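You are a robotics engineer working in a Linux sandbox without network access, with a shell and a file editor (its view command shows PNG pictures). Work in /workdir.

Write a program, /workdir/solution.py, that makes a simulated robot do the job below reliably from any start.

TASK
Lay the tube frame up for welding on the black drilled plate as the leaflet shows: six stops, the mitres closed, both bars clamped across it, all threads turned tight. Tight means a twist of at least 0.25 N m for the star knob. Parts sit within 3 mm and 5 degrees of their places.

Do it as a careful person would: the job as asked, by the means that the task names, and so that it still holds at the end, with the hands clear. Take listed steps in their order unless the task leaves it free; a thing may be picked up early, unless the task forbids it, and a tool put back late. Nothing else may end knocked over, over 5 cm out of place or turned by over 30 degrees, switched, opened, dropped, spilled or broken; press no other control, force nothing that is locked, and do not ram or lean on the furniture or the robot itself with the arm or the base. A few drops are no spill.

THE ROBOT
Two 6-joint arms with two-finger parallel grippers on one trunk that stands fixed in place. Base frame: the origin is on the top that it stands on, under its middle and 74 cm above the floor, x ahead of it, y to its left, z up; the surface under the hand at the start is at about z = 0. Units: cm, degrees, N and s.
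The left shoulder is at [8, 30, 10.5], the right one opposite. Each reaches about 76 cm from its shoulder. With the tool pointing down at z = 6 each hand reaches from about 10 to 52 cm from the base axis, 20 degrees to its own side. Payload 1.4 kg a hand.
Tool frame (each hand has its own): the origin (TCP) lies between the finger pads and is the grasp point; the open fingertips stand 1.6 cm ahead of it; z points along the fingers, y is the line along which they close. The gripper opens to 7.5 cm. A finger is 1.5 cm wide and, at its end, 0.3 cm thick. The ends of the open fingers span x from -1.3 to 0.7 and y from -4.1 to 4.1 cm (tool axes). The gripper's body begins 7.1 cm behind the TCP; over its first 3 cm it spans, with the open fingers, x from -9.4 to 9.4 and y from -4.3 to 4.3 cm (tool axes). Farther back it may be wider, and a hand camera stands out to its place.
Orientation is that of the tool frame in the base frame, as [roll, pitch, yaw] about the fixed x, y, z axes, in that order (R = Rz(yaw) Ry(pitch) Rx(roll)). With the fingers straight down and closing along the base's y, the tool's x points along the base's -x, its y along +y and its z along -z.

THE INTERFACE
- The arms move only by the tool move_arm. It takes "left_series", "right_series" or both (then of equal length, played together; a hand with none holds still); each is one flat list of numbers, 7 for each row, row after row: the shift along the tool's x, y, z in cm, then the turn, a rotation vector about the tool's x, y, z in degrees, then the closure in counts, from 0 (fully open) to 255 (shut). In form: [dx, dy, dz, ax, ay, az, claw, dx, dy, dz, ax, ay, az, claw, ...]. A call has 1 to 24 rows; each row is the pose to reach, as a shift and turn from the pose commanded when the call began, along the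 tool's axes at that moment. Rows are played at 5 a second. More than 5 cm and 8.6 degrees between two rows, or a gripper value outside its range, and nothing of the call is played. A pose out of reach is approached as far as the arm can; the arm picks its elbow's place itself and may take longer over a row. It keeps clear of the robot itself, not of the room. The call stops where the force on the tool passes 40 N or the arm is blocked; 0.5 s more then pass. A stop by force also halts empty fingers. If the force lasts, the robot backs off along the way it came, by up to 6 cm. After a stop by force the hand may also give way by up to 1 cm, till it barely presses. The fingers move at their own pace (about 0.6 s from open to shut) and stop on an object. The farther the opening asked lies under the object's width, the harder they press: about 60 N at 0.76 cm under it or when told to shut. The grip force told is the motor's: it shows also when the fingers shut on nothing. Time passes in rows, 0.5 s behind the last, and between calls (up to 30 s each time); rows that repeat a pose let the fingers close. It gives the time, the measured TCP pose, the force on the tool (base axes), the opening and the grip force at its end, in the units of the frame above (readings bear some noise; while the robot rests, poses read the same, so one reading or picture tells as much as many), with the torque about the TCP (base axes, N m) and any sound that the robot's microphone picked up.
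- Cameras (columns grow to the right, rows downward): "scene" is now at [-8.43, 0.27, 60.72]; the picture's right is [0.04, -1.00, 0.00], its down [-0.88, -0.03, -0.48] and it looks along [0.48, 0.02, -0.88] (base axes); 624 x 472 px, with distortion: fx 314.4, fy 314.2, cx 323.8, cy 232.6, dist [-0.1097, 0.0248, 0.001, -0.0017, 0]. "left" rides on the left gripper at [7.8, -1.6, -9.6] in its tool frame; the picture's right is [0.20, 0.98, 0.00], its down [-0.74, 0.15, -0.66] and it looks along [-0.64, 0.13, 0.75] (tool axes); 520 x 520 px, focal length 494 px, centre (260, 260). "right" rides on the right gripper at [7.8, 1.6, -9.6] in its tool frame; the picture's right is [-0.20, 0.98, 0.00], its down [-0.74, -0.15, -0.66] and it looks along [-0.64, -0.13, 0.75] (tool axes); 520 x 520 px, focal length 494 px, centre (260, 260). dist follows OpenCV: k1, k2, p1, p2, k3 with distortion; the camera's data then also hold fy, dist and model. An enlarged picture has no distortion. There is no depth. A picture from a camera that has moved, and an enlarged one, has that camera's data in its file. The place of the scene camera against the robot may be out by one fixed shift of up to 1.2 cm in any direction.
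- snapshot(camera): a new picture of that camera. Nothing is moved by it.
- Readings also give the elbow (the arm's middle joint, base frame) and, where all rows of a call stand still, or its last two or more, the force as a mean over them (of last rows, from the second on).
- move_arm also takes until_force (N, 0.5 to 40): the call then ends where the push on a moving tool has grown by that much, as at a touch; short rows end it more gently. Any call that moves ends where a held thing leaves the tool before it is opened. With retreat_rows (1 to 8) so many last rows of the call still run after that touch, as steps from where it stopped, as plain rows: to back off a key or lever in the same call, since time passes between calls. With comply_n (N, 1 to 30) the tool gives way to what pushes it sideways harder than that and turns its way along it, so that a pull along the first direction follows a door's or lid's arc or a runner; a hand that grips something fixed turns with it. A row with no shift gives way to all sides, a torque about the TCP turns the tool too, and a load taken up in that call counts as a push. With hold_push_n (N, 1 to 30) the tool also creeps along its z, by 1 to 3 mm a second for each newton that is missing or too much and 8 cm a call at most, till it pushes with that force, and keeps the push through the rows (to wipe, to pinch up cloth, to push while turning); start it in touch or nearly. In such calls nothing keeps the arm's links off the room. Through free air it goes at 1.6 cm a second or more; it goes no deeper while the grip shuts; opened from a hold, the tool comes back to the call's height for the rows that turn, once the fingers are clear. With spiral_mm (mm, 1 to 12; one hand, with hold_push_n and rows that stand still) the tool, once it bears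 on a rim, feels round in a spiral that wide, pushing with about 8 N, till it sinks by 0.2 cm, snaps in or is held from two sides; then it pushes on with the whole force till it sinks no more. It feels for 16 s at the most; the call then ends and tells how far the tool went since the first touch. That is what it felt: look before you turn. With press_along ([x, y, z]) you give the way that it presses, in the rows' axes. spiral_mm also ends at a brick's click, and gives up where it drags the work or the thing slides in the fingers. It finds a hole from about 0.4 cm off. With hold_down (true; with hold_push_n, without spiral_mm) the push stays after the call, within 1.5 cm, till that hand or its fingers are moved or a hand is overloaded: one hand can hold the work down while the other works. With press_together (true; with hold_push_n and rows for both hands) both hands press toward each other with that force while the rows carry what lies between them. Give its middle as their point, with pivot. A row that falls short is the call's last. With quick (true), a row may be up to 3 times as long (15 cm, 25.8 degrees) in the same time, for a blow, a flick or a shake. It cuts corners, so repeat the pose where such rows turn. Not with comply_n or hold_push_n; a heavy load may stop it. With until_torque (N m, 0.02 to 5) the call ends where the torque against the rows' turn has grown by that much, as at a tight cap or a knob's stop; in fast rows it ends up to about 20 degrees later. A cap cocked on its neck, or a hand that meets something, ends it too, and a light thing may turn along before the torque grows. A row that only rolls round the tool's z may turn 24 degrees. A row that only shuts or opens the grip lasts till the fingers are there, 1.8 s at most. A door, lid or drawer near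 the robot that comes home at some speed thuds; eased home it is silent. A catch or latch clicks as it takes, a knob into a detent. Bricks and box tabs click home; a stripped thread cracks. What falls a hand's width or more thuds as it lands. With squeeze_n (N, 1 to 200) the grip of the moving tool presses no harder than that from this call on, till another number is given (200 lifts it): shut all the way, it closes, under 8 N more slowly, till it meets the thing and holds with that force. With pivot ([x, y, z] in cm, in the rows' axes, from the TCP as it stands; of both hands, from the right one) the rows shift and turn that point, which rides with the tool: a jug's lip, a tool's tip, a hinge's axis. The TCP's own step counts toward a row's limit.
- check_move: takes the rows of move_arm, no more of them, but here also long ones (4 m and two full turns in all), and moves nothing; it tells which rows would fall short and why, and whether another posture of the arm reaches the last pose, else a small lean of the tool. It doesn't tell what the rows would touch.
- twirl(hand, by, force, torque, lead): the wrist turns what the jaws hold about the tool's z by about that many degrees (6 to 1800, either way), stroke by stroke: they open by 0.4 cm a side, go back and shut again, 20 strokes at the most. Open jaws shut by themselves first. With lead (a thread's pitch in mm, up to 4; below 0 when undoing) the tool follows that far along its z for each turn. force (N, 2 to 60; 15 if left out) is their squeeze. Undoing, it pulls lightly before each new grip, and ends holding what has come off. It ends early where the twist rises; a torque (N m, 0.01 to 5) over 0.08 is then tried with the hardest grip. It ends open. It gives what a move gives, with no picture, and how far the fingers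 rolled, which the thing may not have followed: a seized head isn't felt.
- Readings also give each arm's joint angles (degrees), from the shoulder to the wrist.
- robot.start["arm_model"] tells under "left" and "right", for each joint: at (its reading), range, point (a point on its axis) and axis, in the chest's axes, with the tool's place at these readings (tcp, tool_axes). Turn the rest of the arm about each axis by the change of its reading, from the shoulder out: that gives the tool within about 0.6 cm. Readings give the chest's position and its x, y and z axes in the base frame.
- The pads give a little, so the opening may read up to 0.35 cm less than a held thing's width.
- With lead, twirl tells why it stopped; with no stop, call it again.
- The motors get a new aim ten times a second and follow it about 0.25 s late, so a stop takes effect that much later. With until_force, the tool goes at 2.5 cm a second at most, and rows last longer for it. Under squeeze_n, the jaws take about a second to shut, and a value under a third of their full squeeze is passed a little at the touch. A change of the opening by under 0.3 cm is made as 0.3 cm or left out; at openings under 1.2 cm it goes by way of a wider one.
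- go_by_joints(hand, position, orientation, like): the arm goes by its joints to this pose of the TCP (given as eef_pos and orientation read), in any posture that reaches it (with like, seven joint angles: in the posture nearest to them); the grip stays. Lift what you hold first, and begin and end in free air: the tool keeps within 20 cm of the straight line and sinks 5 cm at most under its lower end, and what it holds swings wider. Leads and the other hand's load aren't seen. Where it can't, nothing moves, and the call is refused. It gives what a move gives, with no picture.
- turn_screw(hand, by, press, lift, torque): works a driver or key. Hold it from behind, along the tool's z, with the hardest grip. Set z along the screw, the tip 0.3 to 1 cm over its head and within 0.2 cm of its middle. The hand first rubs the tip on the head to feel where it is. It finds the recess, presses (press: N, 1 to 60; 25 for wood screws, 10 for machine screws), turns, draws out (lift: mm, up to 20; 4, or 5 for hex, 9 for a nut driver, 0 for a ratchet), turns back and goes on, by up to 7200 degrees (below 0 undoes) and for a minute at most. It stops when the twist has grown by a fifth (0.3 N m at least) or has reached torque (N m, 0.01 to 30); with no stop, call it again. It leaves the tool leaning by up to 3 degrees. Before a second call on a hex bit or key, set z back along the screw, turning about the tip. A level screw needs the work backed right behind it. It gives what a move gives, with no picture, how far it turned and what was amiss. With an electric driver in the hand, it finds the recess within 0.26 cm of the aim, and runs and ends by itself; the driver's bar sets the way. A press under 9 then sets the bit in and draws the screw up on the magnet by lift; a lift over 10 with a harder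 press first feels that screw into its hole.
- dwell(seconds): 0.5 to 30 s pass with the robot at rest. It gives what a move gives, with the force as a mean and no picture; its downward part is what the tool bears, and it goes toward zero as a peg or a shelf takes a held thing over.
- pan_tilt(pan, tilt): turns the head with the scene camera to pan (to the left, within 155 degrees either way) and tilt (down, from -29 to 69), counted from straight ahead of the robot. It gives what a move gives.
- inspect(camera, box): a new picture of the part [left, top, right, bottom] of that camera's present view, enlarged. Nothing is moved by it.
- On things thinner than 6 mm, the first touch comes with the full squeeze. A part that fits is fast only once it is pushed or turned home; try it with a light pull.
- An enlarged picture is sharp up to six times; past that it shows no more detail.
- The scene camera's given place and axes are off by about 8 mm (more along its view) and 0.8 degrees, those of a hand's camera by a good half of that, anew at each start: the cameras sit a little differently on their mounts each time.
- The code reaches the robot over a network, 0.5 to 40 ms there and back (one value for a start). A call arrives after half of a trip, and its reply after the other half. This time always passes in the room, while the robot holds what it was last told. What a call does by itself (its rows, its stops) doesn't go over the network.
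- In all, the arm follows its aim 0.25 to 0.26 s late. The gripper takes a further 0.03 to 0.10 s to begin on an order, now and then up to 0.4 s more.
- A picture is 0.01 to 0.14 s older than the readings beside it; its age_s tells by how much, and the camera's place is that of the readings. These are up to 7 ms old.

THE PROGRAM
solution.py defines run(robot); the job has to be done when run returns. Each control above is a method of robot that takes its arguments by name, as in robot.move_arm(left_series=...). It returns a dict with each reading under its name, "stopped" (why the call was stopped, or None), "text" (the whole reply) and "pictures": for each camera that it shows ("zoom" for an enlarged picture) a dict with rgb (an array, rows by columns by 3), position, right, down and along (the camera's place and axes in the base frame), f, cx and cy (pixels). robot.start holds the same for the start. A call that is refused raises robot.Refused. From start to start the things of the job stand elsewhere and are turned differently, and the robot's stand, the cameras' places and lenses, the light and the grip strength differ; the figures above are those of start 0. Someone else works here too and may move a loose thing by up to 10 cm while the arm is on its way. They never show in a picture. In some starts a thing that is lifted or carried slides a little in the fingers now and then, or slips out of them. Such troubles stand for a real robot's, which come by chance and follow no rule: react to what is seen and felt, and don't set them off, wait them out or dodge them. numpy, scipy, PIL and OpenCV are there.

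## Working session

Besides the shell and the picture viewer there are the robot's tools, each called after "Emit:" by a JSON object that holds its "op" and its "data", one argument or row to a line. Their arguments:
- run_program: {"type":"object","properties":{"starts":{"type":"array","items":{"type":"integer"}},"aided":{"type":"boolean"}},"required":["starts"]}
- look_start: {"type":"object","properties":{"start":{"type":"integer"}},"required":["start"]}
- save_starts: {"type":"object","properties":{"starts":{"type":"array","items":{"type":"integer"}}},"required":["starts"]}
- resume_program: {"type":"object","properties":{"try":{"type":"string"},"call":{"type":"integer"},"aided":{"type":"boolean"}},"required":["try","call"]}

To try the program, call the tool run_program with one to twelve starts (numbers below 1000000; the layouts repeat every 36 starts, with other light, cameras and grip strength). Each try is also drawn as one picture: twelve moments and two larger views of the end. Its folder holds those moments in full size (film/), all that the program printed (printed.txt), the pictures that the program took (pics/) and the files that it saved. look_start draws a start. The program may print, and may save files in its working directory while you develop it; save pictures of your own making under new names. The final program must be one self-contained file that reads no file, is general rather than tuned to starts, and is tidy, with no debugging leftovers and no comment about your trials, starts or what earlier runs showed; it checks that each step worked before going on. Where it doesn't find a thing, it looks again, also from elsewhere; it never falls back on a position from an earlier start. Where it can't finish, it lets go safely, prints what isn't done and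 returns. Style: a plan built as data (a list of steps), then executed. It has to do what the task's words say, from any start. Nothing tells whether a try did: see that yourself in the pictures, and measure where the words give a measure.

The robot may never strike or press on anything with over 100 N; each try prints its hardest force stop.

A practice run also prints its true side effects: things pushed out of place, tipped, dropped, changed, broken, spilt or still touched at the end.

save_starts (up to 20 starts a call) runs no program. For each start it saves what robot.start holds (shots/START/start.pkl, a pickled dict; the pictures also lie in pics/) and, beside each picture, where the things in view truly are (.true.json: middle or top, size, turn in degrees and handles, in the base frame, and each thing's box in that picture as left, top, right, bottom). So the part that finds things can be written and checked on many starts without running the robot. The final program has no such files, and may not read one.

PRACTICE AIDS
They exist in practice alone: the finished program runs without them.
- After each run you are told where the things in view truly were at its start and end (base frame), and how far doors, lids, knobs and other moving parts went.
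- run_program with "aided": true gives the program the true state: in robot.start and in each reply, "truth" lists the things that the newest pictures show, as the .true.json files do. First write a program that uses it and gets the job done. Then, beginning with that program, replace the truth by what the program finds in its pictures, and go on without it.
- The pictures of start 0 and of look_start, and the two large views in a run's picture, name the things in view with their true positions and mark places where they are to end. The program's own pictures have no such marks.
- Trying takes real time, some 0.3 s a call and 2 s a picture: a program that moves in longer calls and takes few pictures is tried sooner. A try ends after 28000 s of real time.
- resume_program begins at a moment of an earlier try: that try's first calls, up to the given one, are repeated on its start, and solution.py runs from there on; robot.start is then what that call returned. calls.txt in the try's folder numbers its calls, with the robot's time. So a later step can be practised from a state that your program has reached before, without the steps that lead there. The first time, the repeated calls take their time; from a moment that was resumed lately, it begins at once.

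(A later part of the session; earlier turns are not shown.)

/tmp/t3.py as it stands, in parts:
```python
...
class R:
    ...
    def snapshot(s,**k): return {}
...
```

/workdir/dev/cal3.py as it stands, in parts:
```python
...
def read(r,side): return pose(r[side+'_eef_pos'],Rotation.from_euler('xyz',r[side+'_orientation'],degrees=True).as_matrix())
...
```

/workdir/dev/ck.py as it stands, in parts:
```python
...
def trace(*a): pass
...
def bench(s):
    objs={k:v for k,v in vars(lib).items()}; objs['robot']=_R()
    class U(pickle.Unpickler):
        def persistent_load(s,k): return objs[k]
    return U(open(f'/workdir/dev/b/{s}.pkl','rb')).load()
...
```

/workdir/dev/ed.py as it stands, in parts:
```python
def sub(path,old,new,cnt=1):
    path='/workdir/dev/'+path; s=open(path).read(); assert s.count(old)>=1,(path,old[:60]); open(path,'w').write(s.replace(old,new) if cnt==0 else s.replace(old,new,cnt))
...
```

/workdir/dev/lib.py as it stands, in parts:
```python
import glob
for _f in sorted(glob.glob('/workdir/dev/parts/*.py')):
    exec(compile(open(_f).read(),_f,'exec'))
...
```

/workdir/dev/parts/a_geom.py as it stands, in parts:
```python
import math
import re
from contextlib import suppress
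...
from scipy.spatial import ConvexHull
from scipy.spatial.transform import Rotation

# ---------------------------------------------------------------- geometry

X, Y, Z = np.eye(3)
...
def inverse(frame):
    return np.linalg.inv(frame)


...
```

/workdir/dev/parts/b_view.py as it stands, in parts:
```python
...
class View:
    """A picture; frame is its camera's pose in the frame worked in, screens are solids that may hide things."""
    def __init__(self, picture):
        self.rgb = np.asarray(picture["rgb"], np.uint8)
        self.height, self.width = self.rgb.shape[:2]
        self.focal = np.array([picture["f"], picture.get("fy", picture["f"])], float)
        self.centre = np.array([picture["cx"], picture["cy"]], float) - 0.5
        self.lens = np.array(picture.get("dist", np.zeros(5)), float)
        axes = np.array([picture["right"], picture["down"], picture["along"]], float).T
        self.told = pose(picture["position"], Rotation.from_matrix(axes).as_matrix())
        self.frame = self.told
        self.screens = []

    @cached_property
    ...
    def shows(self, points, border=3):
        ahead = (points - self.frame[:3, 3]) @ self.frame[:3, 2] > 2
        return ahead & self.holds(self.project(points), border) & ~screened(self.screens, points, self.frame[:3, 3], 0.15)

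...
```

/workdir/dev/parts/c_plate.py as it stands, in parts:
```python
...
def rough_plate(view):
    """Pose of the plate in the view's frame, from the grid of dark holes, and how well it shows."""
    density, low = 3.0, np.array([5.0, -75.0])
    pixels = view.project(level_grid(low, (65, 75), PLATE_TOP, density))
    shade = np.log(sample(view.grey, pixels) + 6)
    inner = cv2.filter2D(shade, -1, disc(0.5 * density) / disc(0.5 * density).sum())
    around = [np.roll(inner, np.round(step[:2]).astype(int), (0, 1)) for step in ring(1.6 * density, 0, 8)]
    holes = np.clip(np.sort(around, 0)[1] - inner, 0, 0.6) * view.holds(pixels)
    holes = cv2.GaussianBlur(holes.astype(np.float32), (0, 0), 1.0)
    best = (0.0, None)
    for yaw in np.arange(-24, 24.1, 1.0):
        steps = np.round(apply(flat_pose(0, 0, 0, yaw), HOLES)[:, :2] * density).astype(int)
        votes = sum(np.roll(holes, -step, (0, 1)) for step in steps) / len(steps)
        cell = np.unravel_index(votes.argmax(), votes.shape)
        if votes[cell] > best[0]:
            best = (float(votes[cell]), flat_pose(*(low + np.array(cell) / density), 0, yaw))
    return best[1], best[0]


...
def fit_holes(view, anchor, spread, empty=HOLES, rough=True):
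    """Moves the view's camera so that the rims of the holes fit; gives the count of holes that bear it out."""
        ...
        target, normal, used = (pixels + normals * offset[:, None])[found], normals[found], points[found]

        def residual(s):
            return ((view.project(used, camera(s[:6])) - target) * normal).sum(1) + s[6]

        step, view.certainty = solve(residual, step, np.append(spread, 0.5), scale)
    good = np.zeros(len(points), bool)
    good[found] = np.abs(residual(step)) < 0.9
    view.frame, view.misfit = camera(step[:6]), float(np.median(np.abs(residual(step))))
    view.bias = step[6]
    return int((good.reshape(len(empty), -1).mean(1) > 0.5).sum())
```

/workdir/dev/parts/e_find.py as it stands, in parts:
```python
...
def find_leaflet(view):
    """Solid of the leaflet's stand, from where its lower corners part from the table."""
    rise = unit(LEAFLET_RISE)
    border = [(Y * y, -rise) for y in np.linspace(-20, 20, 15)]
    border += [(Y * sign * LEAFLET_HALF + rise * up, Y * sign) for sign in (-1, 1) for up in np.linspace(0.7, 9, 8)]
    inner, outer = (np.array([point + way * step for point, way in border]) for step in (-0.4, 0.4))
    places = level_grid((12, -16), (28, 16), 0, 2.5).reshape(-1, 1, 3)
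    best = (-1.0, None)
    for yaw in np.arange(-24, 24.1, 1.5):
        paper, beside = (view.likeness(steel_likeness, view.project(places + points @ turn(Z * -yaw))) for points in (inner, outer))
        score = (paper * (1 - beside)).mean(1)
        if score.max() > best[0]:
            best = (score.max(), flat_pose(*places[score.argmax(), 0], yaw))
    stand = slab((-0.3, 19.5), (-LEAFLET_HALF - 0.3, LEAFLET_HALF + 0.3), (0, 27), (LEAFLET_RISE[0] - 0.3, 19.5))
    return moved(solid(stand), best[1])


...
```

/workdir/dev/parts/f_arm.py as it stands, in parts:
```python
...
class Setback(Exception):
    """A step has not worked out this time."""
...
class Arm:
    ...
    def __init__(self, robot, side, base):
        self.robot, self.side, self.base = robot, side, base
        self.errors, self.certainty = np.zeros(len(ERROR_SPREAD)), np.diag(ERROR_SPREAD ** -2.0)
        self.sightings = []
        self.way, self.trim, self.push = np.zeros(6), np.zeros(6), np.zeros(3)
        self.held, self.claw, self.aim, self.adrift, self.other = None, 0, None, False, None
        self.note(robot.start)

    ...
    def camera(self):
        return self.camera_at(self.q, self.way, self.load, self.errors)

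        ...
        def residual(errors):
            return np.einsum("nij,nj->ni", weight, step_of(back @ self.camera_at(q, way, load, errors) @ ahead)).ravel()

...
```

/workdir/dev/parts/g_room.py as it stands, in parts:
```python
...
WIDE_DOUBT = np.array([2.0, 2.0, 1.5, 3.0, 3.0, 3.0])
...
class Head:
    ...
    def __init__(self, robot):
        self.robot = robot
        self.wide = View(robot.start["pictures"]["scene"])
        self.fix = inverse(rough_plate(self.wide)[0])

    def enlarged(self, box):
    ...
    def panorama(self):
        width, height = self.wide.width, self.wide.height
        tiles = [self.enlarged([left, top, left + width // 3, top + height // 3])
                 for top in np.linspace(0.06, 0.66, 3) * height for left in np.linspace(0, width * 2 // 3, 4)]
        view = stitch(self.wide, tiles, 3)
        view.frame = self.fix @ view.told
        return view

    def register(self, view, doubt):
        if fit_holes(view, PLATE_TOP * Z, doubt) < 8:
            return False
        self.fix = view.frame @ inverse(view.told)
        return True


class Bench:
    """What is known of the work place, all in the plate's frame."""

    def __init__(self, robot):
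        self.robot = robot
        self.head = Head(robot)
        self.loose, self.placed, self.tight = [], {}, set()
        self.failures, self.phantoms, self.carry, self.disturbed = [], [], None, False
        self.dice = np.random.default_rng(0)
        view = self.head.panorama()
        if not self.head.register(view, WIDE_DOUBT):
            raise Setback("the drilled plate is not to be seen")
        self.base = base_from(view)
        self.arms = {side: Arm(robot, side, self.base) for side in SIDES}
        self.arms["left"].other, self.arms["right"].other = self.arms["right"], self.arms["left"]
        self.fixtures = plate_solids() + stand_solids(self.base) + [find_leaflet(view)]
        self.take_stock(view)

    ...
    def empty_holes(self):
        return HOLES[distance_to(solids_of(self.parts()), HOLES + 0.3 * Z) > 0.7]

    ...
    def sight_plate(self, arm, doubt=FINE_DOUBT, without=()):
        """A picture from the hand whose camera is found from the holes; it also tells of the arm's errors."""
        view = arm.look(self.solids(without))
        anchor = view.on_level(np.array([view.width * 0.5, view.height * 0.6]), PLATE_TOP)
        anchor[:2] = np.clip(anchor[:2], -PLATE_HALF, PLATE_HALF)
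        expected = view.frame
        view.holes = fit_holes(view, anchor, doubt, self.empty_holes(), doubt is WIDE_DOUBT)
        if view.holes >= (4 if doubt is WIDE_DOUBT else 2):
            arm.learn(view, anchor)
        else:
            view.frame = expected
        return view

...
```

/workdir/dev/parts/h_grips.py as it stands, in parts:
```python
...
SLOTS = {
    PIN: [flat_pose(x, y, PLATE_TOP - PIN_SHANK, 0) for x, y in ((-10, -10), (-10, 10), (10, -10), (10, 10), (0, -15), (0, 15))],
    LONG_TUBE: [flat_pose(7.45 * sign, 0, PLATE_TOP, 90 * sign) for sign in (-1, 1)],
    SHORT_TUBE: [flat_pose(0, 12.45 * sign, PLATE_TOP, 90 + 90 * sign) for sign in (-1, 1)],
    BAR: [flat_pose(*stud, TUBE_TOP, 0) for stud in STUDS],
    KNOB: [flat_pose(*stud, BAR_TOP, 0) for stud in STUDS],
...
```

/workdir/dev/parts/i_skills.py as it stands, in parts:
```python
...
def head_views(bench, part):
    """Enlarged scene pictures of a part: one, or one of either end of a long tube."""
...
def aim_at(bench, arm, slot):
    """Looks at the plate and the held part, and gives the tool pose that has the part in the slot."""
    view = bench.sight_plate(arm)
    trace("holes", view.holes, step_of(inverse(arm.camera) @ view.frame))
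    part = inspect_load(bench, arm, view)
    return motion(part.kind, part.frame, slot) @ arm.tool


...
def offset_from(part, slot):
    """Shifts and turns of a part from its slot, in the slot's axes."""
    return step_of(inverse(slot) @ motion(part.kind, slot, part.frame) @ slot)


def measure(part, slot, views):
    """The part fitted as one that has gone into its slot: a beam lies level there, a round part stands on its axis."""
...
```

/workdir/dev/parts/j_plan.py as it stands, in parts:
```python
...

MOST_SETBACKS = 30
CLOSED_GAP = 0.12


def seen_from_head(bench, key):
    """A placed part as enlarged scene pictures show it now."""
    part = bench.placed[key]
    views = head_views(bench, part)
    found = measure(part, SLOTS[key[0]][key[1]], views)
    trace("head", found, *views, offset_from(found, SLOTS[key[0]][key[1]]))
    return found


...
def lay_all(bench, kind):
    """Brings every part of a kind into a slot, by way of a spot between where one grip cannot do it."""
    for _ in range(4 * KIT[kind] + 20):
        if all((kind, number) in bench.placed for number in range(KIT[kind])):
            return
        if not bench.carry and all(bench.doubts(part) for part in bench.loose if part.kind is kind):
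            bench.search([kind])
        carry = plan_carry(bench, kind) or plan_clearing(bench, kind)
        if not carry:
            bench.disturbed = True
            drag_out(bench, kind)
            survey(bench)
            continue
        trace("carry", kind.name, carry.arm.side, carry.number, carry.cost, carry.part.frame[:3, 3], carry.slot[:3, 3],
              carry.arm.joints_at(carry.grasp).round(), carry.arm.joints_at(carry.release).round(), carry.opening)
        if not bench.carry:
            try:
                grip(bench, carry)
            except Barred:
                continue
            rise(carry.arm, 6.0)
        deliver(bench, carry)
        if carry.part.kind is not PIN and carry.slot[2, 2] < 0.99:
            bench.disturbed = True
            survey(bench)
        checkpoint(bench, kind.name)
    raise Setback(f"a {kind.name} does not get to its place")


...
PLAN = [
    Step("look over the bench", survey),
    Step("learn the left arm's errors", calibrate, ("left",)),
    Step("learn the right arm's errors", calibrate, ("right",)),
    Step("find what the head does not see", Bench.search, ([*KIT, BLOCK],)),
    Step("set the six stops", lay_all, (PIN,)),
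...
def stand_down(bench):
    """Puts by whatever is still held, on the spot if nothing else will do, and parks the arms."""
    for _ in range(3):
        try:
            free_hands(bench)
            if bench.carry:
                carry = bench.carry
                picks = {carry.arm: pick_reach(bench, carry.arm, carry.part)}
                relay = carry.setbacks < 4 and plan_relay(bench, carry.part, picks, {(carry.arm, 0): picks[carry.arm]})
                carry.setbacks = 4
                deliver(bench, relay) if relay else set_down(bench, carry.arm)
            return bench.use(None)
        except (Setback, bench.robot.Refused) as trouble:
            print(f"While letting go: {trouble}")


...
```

```bash
cd /workdir/dev; python3 - <<'E'
from ed import *
sub('parts/a_geom.py','import math\n','''"""Lays a mitred tube frame up for welding on the drilled plate: six stops, four tubes, two bars, two star knobs.

The scene camera finds the plate by its holes, and the parts by their colours and edges. Each arm learns its errors by
looking at the holes. Every part is then gripped, looked at in the hand, felt into its place and checked there. After a
setback the bench is looked over anew and the plan, which stands at the end of this file, goes on from the first open step.
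"""
import math
''')
sub('parts/c_plate.py','''    view.frame, view.misfit = camera(step[:6]), float(np.median(np.abs(residual(step))))
    view.bias = step[6]
''','''    view.frame = camera(step[:6])
''')
sub('parts/c_plate.py','''from the grid of dark holes, and how well it shows."""''','''from the grid of dark holes."""''')
sub('parts/c_plate.py','''    best = (0.0, None)
    for yaw''','''    best = (-1.0, None)
    for yaw''')
sub('parts/c_plate.py','''    return best[1], best[0]''','''    return best[1]''')
sub('parts/b_view.py','''        self.frame = self.told
        self.screens = []
''','''        self.frame, self.certainty, self.screens = self.told, None, []
''')
sub('parts/g_room.py','''        self.robot = robot
        self.wide = View(robot.start["pictures"]["scene"])
        self.fix = inverse(rough_plate(self.wide)[0])
''','''        self.robot, self.wide, self.fix = robot, View(robot.start["pictures"]["scene"]), None
''')
sub('parts/g_room.py','''        self.fix = view.frame @ inverse(view.told)
        return True
''','''        self.fix = view.frame @ inverse(view.told)
        return True

    def find_plate(self):
        """A panorama whose camera is fitted to the plate; where that does not show, the head turns to look again."""
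        for pan in (None, 0, -15, 15):
            if pan is not None:
                self.robot.pan_tilt(pan=pan, tilt=58)
                self.wide = View(self.robot.snapshot(camera="scene")["pictures"]["scene"])
            self.fix = inverse(rough_plate(self.wide))
            view = self.panorama()
            if self.register(view, WIDE_DOUBT):
                return view
        raise Setback("the drilled plate is not to be seen")
''')
sub('parts/g_room.py','''        view = self.head.panorama()
        if not self.head.register(view, WIDE_DOUBT):
            raise Setback("the drilled plate is not to be seen")
''','''        view = self.head.find_plate()
''')
sub('parts/g_room.py','''        self.loose, self.placed, self.tight = [], {}, set()
''','''        self.loose, self.placed, self.tight, self.unseen = [], {}, set(), None
''')
sub('parts/g_room.py','''        view.holes = fit_holes(view, anchor, doubt, self.empty_holes(), doubt is WIDE_DOUBT)
        if view.holes >= (4 if doubt is WIDE_DOUBT else 2):
''','''        if fit_holes(view, anchor, doubt, self.empty_holes(), doubt is WIDE_DOUBT) >= (4 if doubt is WIDE_DOUBT else 2):
''')
sub('parts/i_skills.py','''trace("holes", view.holes, step_of''','''trace("holes", view.certainty is not None, step_of''')
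sub('parts/f_arm.py','''        self.sightings = []
''','''        self.sightings, self.misfits = [], []
''')
sub('parts/j_plan.py','''        except (Setback, bench.robot.Refused) as trouble:
            print(f"While letting''','''        except (*TROUBLES, bench.robot.Refused) as trouble:
            print(f"While letting''')
sub('parts/j_plan.py','''        except (Setback, bench.robot.Refused) as trouble:
            print(f"While trying to {PLAN[index].aim}: {trouble}")
            trace("SETBACK", trouble)''','''        except (*TROUBLES, bench.robot.Refused) as trouble:
            print(f"While trying to {PLAN[index].aim}: {trouble}")
            trace("SETBACK", trouble, "" if isinstance(trouble, Setback) else __import__("traceback").format_exc())''')
sub('parts/j_plan.py','''MOST_SETBACKS = 30
''','''MOST_SETBACKS = 30
TROUBLES = (Setback, ValueError, LookupError)  # the last two: a fit or a choice for which there was nothing to go on
''')
sub('parts/j_plan.py','''    part = bench.placed[key]
    views = head_views(bench, part)
    found = measure(part, SLOTS[key[0]][key[1]], views)
    trace("head", found, *views, offset_from(found, SLOTS[key[0]][key[1]]))
    return found
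''','''    part = bench.placed[key]
    views = head_views(bench, part)
    found = measure(part, SLOTS[key[0]][key[1]], views)
    trace("head", found, *views, key[1], offset_from(found, SLOTS[key[0]][key[1]]))
    return found
''')
E
cat > final.py <<'E'
import ast,glob,re,sys,builtins,collections
src=''.join(open(f).read() for f in sorted(glob.glob('/workdir/dev/parts/*.py')))
tree=ast.parse(src); drop=set()
def dbg(n): return isinstance(n,ast.Expr) and isinstance(n.value,ast.Call) and getattr(n.value.func,'id','') in ('trace','checkpoint')
for n in ast.walk(tree):
    if dbg(n) or isinstance(n,ast.If) and all(map(dbg,n.body)) and not n.orelse: drop|=set(range(n.lineno,n.end_lineno+1))
out=''.join(l for i,l in enumerate(src.splitlines(True),1) if i not in drop)
out=re.sub(r'\n+(# -{60})',r'\n\n\n\1',out).replace('import Rotation\n\n\n','import Rotation\n\n').rstrip()+'\n'
tree=ast.parse(out)
loads=collections.Counter([n.id for n in ast.walk(tree) if isinstance(n,ast.Name) and isinstance(n.ctx,ast.Load)]+[n.attr for n in ast.walk(tree) if isinstance(n,ast.Attribute) and isinstance(n.ctx,ast.Load)])
defs=set()
for n in ast.walk(tree):
    if isinstance(n,(ast.FunctionDef,ast.ClassDef)): defs.add(n.name)
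    if isinstance(n,ast.Name) and isinstance(n.ctx,ast.Store): defs.add(n.id)
    if isinstance(n,ast.Attribute) and isinstance(n.ctx,ast.Store): defs.add(n.attr)
    if isinstance(n,ast.alias): defs.add(n.asname or n.name)
    if isinstance(n,ast.arg): defs.add(n.arg)
    if isinstance(n,ast.ExceptHandler) and n.name: defs.add(n.name)
print('unused',sorted(d for d in defs if not loads[d] and not d.startswith('_')))
print('undefined',sorted({n.id for n in ast.walk(tree) if isinstance(n,ast.Name)}-defs-set(dir(builtins))))
for f in ast.walk(tree):
    if isinstance(f,ast.FunctionDef):
        L={n.id for n in ast.walk(f) if isinstance(n,ast.Name) and isinstance(n.ctx,ast.Load)}
        S={n.id for n in ast.walk(f) if isinstance(n,ast.Name) and isinstance(n.ctx,ast.Store)}|{a.arg for a in f.args.args}
        if S-L-{'_','self'}: print('local unused',f.name,S-L-{'_','self'})
print('long',[(i,len(l)) for i,l in enumerate(out.split('\n'),1) if len(l)>132], out.count('\n'),'lines')
open(sys.argv[1] if sys.argv[1:] else '/tmp/final.py','w').write(out)
E
python3 final.py; grep -n "rough_plate" *.py | head
```

```text
unused ['run', 'wrap']
undefined []
long [(888, 133), (950, 135), (967, 133), (1109, 140), (1674, 134), (1956, 137), (2054, 135), (2106, 146), (2172, 135), (2283, 133), (2302, 141)] 2911 lines
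exp1.py:19:    P,sc=rough_plate(View(robot.start['pictures']['scene']))
exp2.py:9:    P,sc=rough_plate(sv)
pano.py:6:    v=stitch(wide,[View(load(f)) for f in fs[12*k:12*k+12]],3); v.frame=inverse(rough_plate(wide)[0])@v.told
plantest.py:7:    st=pickle.load(open(f'/workdir/shots/{s}/start.pkl','rb')); rb=Fake(st); v=View(st['pictures']['scene']); P,_=rough_plate(v); v.frame=inverse(P)@v.told; fit_holes(v,4.4*Z,WIDE_DOUBT)
```

```bash
cd /workdir/dev; ls; wc -l parts/*; cat build.sh; cat final.py
```

```text
b
body.py
build.sh
cal1.py
cal2.py
cal3.py
cal4.py
cal5.py
cal6.py
ck.py
crop.py
dl.py
ed.py
exp1.py
exp10.py
exp11.py
exp12.py
exp2.py
exp3.py
exp4.py
exp5.py
exp6.py
exp7.py
exp8.py
exp9.py
expA.py
expB.py
expD.py
expD2.py
expE.py
expG.py
expK.py
expK2.py
expR.py
expS.py
exph.py
fb.py
final.py
harness.py
hv.py
keep.py
keep2.py
keep3.py
keep4.py
keep5.py
keep6.py
keep7.py
kin0.py
lag.py
lib.py
mit.py
mock.py
mont.py
pano.py
parktest.py
parts
parts_bak1
parts_bak10
parts_bak2
parts_bak3
parts_bak4
parts_bak5
parts_bak6
parts_bak7
parts_bak8
parts_bak9
plan2.py
plansim.py
plantest.py
rp.py
sp.py
srch.py
srch2.py
srch3.py
st.py
survlib.py
t1.py
t2.py
t3.py
tr.py
util.py
vw.py
why.py
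why2.py
wind.py
   298 parts/a_geom.py
   151 parts/b_view.py
   130 parts/c_plate.py
   233 parts/d_shapes.py
   196 parts/e_find.py
   102 parts/e_stray.py
   350 parts/f_arm.py
   249 parts/g_room.py
   413 parts/h_grips.py
   569 parts/i_skills.py
   256 parts/j_plan.py
  2947 total
#!/bin/bash
# usage: build.sh [experiment file]
cd /workdir/dev; cat parts/*.py $@ > ../solution.py; python3 -c "import ast;ast.parse(open('/workdir/solution.py').read())"; wc -l ../solution.py
import ast,glob,re,sys,builtins,collections
src=''.join(open(f).read() for f in sorted(glob.glob('/workdir/dev/parts/*.py')))
tree=ast.parse(src); drop=set()
def dbg(n): return isinstance(n,ast.Expr) and isinstance(n.value,ast.Call) and getattr(n.value.func,'id','') in ('trace','checkpoint')
for n in ast.walk(tree):
    if dbg(n) or isinstance(n,ast.If) and all(map(dbg,n.body)) and not n.orelse: drop|=set(range(n.lineno,n.end_lineno+1))
out=''.join(l for i,l in enumerate(src.splitlines(True),1) if i not in drop)
out=re.sub(r'\n+(# -{60})',r'\n\n\n\1',out).replace('import Rotation\n\n\n','import Rotation\n\n').rstrip()+'\n'
tree=ast.parse(out)
loads=collections.Counter([n.id for n in ast.walk(tree) if isinstance(n,ast.Name) and isinstance(n.ctx,ast.Load)]+[n.attr for n in ast.walk(tree) if isinstance(n,ast.Attribute) and isinstance(n.ctx,ast.Load)])
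defs=set()
for n in ast.walk(tree):
    if isinstance(n,(ast.FunctionDef,ast.ClassDef)): defs.add(n.name)
    if isinstance(n,ast.Name) and isinstance(n.ctx,ast.Store): defs.add(n.id)
    if isinstance(n,ast.Attribute) and isinstance(n.ctx,ast.Store): defs.add(n.attr)
    if isinstance(n,ast.alias): defs.add(n.asname or n.name)
    if isinstance(n,ast.arg): defs.add(n.arg)
    if isinstance(n,ast.ExceptHandler) and n.name: defs.add(n.name)
print('unused',sorted(d for d in defs if not loads[d] and not d.startswith('_')))
print('undefined',sorted({n.id for n in ast.walk(tree) if isinstance(n,ast.Name)}-defs-set(dir(builtins))))
for f in ast.walk(tree):
    if isinstance(f,ast.FunctionDef):
        L={n.id for n in ast.walk(f) if isinstance(n,ast.Name) and isinstance(n.ctx,ast.Load)}
        S={n.id for n in ast.walk(f) if isinstance(n,ast.Name) and isinstance(n.ctx,ast.Store)}|{a.arg for a in f.args.args}
        if S-L-{'_','self'}: print('local unused',f.name,S-L-{'_','self'})
print('long',[(i,len(l)) for i,l in enumerate(out.split('\n'),1) if len(l)>132], out.count('\n'),'lines')
open(sys.argv[1] if sys.argv[1:] else '/tmp/final.py','w').write(out)
```

```bash
cd /workdir/dev; cat harness.py expA.py expB.py; cat parts/j_plan.py
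```

```text
import pickle,time,os,io,sys
np.set_printoptions(precision=2,suppress=True,linewidth=170)
LIMIT=[2000]; CALLS=[0]; T0=time.time(); TIMES={}; LAGS=[]
class Proxy:
    def __init__(s,robot,n=0): s.robot=robot; s.n=n; s.start=robot.start; s.Refused=robot.Refused; s.truth=None
    def __getattr__(s,name):
        f=getattr(s.robot,name)
        def call(**kw):
            if s.n>LIMIT[0]: raise SystemExit('call limit')
            t=time.time(); r=f(**kw); s.n+=1; CALLS[0]=s.n; e=TIMES.setdefault(name,[0,0.,0]); e[0]+=1; e[1]+=time.time()-t; e[2]+=len(kw.get('left_series') or kw.get('right_series') or [])//7
            if name not in ('snapshot','inspect'):
                odd=[l for l in r.get('text','').split('\n') if not l.startswith(('t:','left_','right_','chest','head','left joints','right joints','truth'))]
                if odd: trace('TEXT',name,str(odd)[:400])
            if r.get('truth'): s.truth=r['truth']
            return r
        return call
def _objs(robot):
    d={k:v for k,v in globals().items() if isinstance(v,(Kind,type)) and getattr(v,'__module__',None) in (Kind.__module__,)}; d['robot']=robot; return d
def checkpoint(b,name=''):
    objs={id(v):k for k,v in _objs(b.robot).items()}
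    class P(pickle.Pickler):
        def persistent_id(s,o): return objs.get(id(o))
    P(open(f'ck_{b.robot.n}.pkl','wb')).dump(b)
    with open('cks.txt','a') as f: f.write(f'{b.robot.n} {name} {time.time()-T0:.0f}s cpu {time.process_time():.0f} {[(k[:4],v[0],round(v[1]),v[2]) for k,v in TIMES.items()]}\n')
    pickle.dump(LAGS,open('lags.pkl','wb'))
def restore(robot,path):
    CALLS[0]=int(path.split('_')[-1][:-4])
    robot=Proxy(robot,int(path.split('_')[-1][:-4])); objs=_objs(robot)
    class U(pickle.Unpickler):
        def persistent_load(s,k): return objs[k]
    return U(open(path,'rb')).load()
def _overlay(part,v,size=300):
    s=v.scale_at(part.middle); h=min(max(part.kind.size)*0.62+0.8,v.width/2/s); z=size/(2*h*s); c=v.project(part.middle)
    if 2*h*s>=v.width-1: c=np.array([v.width,v.height])/2
    M=np.array([[z,0,size/2-z*c[0]],[0,z,size/2-z*c[1]]]); im=cv2.warpAffine(v.rgb,M,(size,size),flags=cv2.INTER_CUBIC); im=(255*(im/255)**0.8).astype(np.uint8)
    for p in visible_edges(part,v)[1]*z+M[:,2]: cv2.circle(im,(int(p[0]*16),int(p[1]*16)),10,(0,255,0),-1,cv2.LINE_AA,4)
    return im
_N=[0]
def trace(tag,*a):
    out=[];part=None
    for x in a:
        if isinstance(x,Part): part=x; out.append(f'{x.kind.name[:6]} m{x.merit:.2f} s{x.support:.2f} c{x.colour:.2f} v{x.seen:.2f}')
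        elif isinstance(x,View):
            _N[0]+=1; os.makedirs('tr',exist_ok=True); im=_overlay(part,x); cv2.putText(im,f'{_N[0]} {tag}',(3,14),0,0.5,(255,255,0),1); cv2.imwrite(f'tr/{_N[0]:03d}.jpg',im[...,::-1]); out.append(f'#{_N[0]}')
        elif isinstance(x,(float,np.floating)): out.append(f'{x:.2f}')
        else: out.append(str(x))
    with open('trace.txt','a') as f: f.write(' '.join([f'[{CALLS[0]}]',tag]+out)+'\n')

_play=Arm.play
def _logged(s,orders,*a,**k):
    q0=s.q; r=_play(s,orders,*a,**k); LAGS.append(dict(side=s.side,orders=np.array(orders),q0=q0,q=s.q,way=s.way.copy(),load=s.load,trim=s.trim.copy(),by=[sys._getframe(k).f_code.co_name for k in (2,3)])); return r
Arm.play=_logged

def guarded(f,*a):
    try: return f(*a)
    finally: pickle.dump(LAGS,open('lags.pkl','wb')); print(f'{time.time()-T0:.0f}s cpu {time.process_time():.0f}',[(k[:4],v[0],round(v[1]),v[2]) for k,v in TIMES.items()])
def _vget(s): return {k:v for k,v in s.__dict__.items() if k not in ('colour','grey','shade')}
View.__getstate__=_vget
_stock=Bench.take_stock
def _stock2(s,view):
    _stock(s,view); t=getattr(s.robot,'truth',None); _N[0]+=1; os.makedirs('tr',exist_ok=True); im=view.rgb.copy()
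    for p in s.parts():
        for x in visible_edges(p,view)[1]: cv2.circle(im,(int(x[0]),int(x[1])),1,(0,255,0) if p in s.loose else (0,255,255),-1)
    cv2.imwrite(f'tr/pano{_N[0]:03d}.jpg',im[...,::-1]); trace('pano',_N[0])
    if t: trace('truth',[(x['name'][:6],*x['centre'],x['yaw'],x.get('tilt')) for x in t if 'leaf' not in x['name']])
Bench.take_stock=_stock2

MOST_SETBACKS=12
LIMIT[0]=2600
def _judge(robot,b):
    t=robot.snapshot(camera='scene').get('truth')
    if not t: return
    trace('endtruth',[(x['name'][:6],*x['centre'],x['yaw'],x.get('tilt')) for x in t if 'leaf' not in x['name']])
    names={'stop p':PIN,'long m':LONG_TUBE,'short ':SHORT_TUBE,'orange':BAR,'star k':KNOB}
    T=[(names[x['name'][:6]],np.array(x['centre']),x['yaw'],x.get('tilt') or 0) for x in t if x['name'][:6] in names]
    A,B=[],[]
    for k,c,_,_ in T:
        p=apply(b.base,c)
        for S in SLOTS[k]*(k is PIN):
            if norm((p-S[:3,3])[:2])<1.7: A.append(c[:2]); B.append(S[:2,3])
    if len(A)<3: return
    A,B=np.array(A),np.array(B); a,bb=A-A.mean(0),B-B.mean(0)
    ang=math.atan2((a[:,0]*bb[:,1]-a[:,1]*bb[:,0]).sum(),(a*bb).sum()); R=hinge(2,math.degrees(ang))[:2,:2]
    out=[]
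    for k in list(KIT)[1:]:
        for S in SLOTS[k]:
            c=min([x for x in T if x[0] is k],key=lambda x:norm(R@(x[1][:2]-A.mean(0))+B.mean(0)-S[:2,3]),default=None)
            if c is None: out.append(k.name[:2]+' none'); continue
            d=(R@(c[1][:2]-A.mean(0))+B.mean(0)-S[:2,3])@S[:2,:2]; yaw=(c[2]+math.degrees(ang)+45)%90-45
            out.append(f'{k.name[:2]} {d[0]:.2f},{d[1]:.2f} z{c[1][2]}'+(f' y{yaw:.1f}' if k.oblong else '')+(f' t{c[3]}' if c[3] else '')+('!!' if norm(d)>0.27 else ''))
    print('TRUE pins',len(A),'|',' | '.join(out)); trace('TRUE',' | '.join(out))
def _run(robot):
    bench=Bench(robot)
    undone=execute(bench)
    stand_down(bench)
    for step in undone: print(f"Not done: {step.aim}.")
    checkpoint(bench,'end'); _judge(robot,bench)
def run(robot): guarded(_run,Proxy(robot))
MOST_SETBACKS=2
PLAN[5:]=[]; LIMIT[0]=480
def main(robot):
    b=restore(robot,'/workdir/runs/034_start3/ck_193.pkl')
    b.arms['left'].other,b.arms['right'].other=b.arms['right'],b.arms['left']
    print([s.aim for s in execute(b,4)]); stand_down(b)
def run(robot): guarded(main,robot)


# ---------------------------------------------------------------- the steps

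MOST_SETBACKS = 30
TROUBLES = (Setback, ValueError, LookupError)  # the last two: a fit or a choice for which there was nothing to go on
CLOSED_GAP = 0.12


def seen_from_head(bench, key):
    """A placed part as enlarged scene pictures show it now."""
    part = bench.placed[key]
    views = head_views(bench, part)
    found = measure(part, SLOTS[key[0]][key[1]], views)
    trace("head", found, *views, key[1], offset_from(found, SLOTS[key[0]][key[1]]))
    return found


def covered(bench, kind):
    """Whether a part lies on top of those of this kind."""
    return kind.oblong and any(other is KNOB or other is BAR and kind is not BAR for other, _ in bench.placed)


def survey(bench):
    """With both arms out of the way, checks what has been placed and finds all that lies loose."""
    bench.use(None)
    view = bench.head.panorama()
    bench.head.register(view, FINE_DOUBT)
    for key in [key for key in bench.placed if key[0] is not KNOB or key[1] not in bench.tight]:
        found = seen_from_head(bench, key)
        if is_seated(found, SLOTS[key[0]][key[1]]):
            bench.placed[key] = found
        elif found.seen > 0.3 and not covered(bench, key[0]):
            del bench.placed[key]
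    bench.take_stock(view)
    for part in [part for part in bench.loose if part.kind in SLOTS]:
        for number, slot in enumerate(SLOTS[part.kind]):
            if is_seated(part, slot):
                bench.loose.remove(part)
                bench.placed[part.kind, number] = part


def calibrate(bench, side):
    bench.calibrate(bench.arms[side])


def lay_all(bench, kind):
    """Brings every part of a kind into a slot, by way of a spot between where one grip cannot do it."""
    for _ in range(4 * KIT[kind] + 20):
        if all((kind, number) in bench.placed for number in range(KIT[kind])):
            return
        if not bench.carry and all(bench.doubts(part) for part in bench.loose if part.kind is kind):
            bench.search([kind])
        carry = plan_carry(bench, kind) or plan_clearing(bench, kind)
        if not carry:
            bench.disturbed = True
            drag_out(bench, kind)
            survey(bench)
            continue
        trace("carry", kind.name, carry.arm.side, carry.number, carry.cost, carry.part.frame[:3, 3], carry.slot[:3, 3],
              carry.arm.joints_at(carry.grasp).round(), carry.arm.joints_at(carry.release).round(), carry.opening)
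        if not bench.carry:
            try:
                grip(bench, carry)
            except Barred:
                continue
            rise(carry.arm, 6.0)
        deliver(bench, carry)
        if carry.part.kind is not PIN and carry.slot[2, 2] < 0.99:
            bench.disturbed = True
            survey(bench)
        checkpoint(bench, kind.name)
    raise Setback(f"a {kind.name} does not get to its place")


def true_up(bench, kind, setter, within):
    """Sets right each beam whose miss along, across or in heading is beyond these; says whether there was one."""
    touched = False
    for number, slot in 2 * list(enumerate(SLOTS[kind])):
        if not covered(bench, kind) and (np.abs(offset_from(bench.placed[kind, number], slot)[[0, 1, 5]]) > within).any():
            arm, touched = regrip(bench, kind, number), True
            setter(bench, arm, slot, aim_at(bench, arm, slot))
            leave_in(bench, arm, number)
    return touched


def mitre_gap(bench, slot, end):
    """Width of the dark line in the mitre at one end of a short tube's slot."""
    corner = slot @ flat_pose(7.45 * end, 0, 2.5, -45 if end > 0 else 45)
    view = bench.head.zoom(corner[:3, 3], 4)
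    profile = np.median(sample(view.grey, view.project(apply(corner, level_grid((-1, -0.8), (1, 0.8), 0, 50)))), 0)
    steel = min(np.median(profile[:15]), np.median(profile[-15:]))
    return ramp(1 - profile / steel, 0.1, 0.5).sum() / 50


def between_mitres(bench, part, behind, ahead):
    """A short tube shifted along itself to where it leaves these gaps to the long tubes, which hide its ends."""
    tubes = solids_of(other for other in bench.placed.values() if other.kind is LONG_TUBE)
    first, second = distance_to(tubes, apply(part.frame, [(7.45 * end, 0, 1.25) for end in (-1, 1)]))
    return Part(part.kind, part.frame @ pose(X * (behind - ahead - first + second) / math.sqrt(2)), part.support)


def close_mitres(bench):
    """Slides each short tube toward whichever of its mitres gapes, as far as its place allows; says whether any did."""
    touched = False
    for number, slot in enumerate(SLOTS[SHORT_TUBE]):
        bench.use(None)
        behind, ahead = (mitre_gap(bench, slot, end) for end in (-1, 1))
        bench.placed[SHORT_TUBE, number] = between_mitres(bench, seen_from_head(bench, (SHORT_TUBE, number)), behind, ahead)
        now = offset_from(bench.placed[SHORT_TUBE, number], slot)[:2]
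        wanted = now + np.array([ahead - behind, ahead + behind]) / math.sqrt(2) + (0, 0.03)
        wanted *= min(1.0, 0.24 / norm(wanted))
        trace("mitres", number, behind, ahead, now, wanted)
        if max(behind, ahead) > CLOSED_GAP and norm(wanted - now) > 0.07 or norm(now) > 0.29:
            arm, touched = regrip(bench, SHORT_TUBE, number), True
            work_in(arm, slot, off(slot, *wanted) @ aim_at(bench, arm, slot))
            leave_in(bench, arm, number)
    checkpoint(bench, "mitres")
    return touched


def close_frame(bench):
    """Closes the mitres, by turns with setting right a long tube that the short ones have pushed along."""
    for attempt in range(0 if covered(bench, SHORT_TUBE) else 4):
        bench.use(None)
        for number, slot in enumerate(SLOTS[LONG_TUBE]):
            found = seen_from_head(bench, (LONG_TUBE, number))
            if is_seated(found, slot):
                bench.placed[LONG_TUBE, number] = found
        if not true_up(bench, LONG_TUBE, true_long_tube, (0.21, 0.28, 1.5)) and attempt > 1 or not close_mitres(bench):
            return


def tighten_all(bench):
    for number in range(KIT[KNOB]):
        if number not in bench.tight:
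            tighten(bench, number)


def check_work(bench):
    """With the hands clear, looks at every placed part once more; gives up on one that is off its place and clamped."""
    bench.use(None)
    for kind, number in bench.placed:
        found, slot = seen_from_head(bench, (kind, number)), SLOTS[kind][number]
        offset = offset_from(found, slot)
        if found.seen > 0.3 and not is_seated(found, slot) and not covered(bench, kind) and not bench.tight:
            raise Setback(f"a {kind.name} has left its place")
        if found.seen > 0.3 and (found.support < 0.45 or norm(offset[:3]) > 0.35 or norm(offset[3:]) > 5) and bench.tight:
            print(f"Not done: {kind.name} {number + 1} seems to be off its place.")


# ---------------------------------------------------------------- the plan


@dataclass
class Step:
    aim: str
    action: callable
    arguments: tuple = ()


PLAN = [
    Step("look over the bench", survey),
    Step("learn the left arm's errors", calibrate, ("left",)),
    Step("learn the right arm's errors", calibrate, ("right",)),
    Step("find what the head does not see", Bench.search, ([*KIT, BLOCK],)),
    Step("set the six stops", lay_all, (PIN,)),
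    Step("lay the long tubes", lay_all, (LONG_TUBE,)),
    Step("true up the long tubes", true_up, (LONG_TUBE, true_long_tube, (0.14, 0.25, 1.2))),
    Step("lay the short tubes", lay_all, (SHORT_TUBE,)),
    Step("close the mitres", close_frame),
    Step("check the frame", check_work),
    Step("lay the bars across", lay_all, (BAR,)),
    Step("square the bars", true_up, (BAR, true_bar, (0.3, 0.3, 2.5))),
    Step("start the star knobs", lay_all, (KNOB,)),
    Step("tighten the star knobs", tighten_all),
    Step("check the work", check_work),
]


def first_open(bench, reached):
    """The step to go on with: an earlier one, if a part that it placed has left its slot or may have been pushed."""
    for index, step in enumerate(PLAN[:reached + 1]):
        if step.action is lay_all and sum(kind in step.arguments for kind, _ in bench.placed) < KIT[step.arguments[0]]:
            return index - (PLAN[index - 1].action is true_up and not bench.carry)
    return reached


def free_hands(bench):
    """Takes the strain off both arms, opens fingers that hold nothing and lifts the hands off the work."""
    for arm in bench.arms.values():
        arm.relax()
        if arm.held and not holds(arm, arm.held):
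            arm.held = bench.carry = None
        if not arm.held and arm.claw == 255:
            arm.set_fingers(min(arm.opening + 1.5, FULL_OPENING))
        if arm.tool[2, 3] < 13:
            get_clear(arm, 5.0)


def recover(bench):
    """After a setback: looks round anew, unless a part is still well held."""
    bench.disturbed = True
    free_hands(bench)
    if bench.carry:
        bench.carry.setbacks += 1
    else:
        survey(bench)


def stand_down(bench):
    """Puts by whatever is still held, on the spot if nothing else will do, and parks the arms."""
    for _ in range(3):
        try:
            free_hands(bench)
            if bench.carry:
                carry = bench.carry
                picks = {carry.arm: pick_reach(bench, carry.arm, carry.part)}
                relay = carry.setbacks < 4 and plan_relay(bench, carry.part, picks, {(carry.arm, 0): picks[carry.arm]})
                carry.setbacks = 4
                deliver(bench, relay) if relay else set_down(bench, carry.arm)
            return bench.use(None)
        except (*TROUBLES, bench.robot.Refused) as trouble:
            print(f"While letting go: {trouble}")


def execute(bench, index=0):
    """Works through the plan; gives the steps that are left undone."""
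    setbacks, troubled = 0, False
    while index < len(PLAN) and setbacks < MOST_SETBACKS:
        try:
            if troubled:
                recover(bench)
                index, troubled = first_open(bench, index), False
                checkpoint(bench, f"recovered, step {index}")
            trace("STEP", index, PLAN[index].aim, bench.arms["left"].reply["t"], bench.arms["right"].reply["t"])
            PLAN[index].action(bench, *PLAN[index].arguments)
            index += 1
            checkpoint(bench, f"step {index} next")
        except (*TROUBLES, bench.robot.Refused) as trouble:
            print(f"While trying to {PLAN[index].aim}: {trouble}")
            trace("SETBACK", trouble, "" if isinstance(trouble, Setback) else __import__("traceback").format_exc())
            setbacks, troubled = setbacks + 1, True
    return PLAN[index:]


def run(robot):
    try:
        bench = Bench(robot)
    except Setback as trouble:
        print(f"Nothing is done: {trouble}.")
        return
    undone = execute(bench)
    stand_down(bench)
    for step in undone:
        print(f"Not done: {step.aim}.")
```

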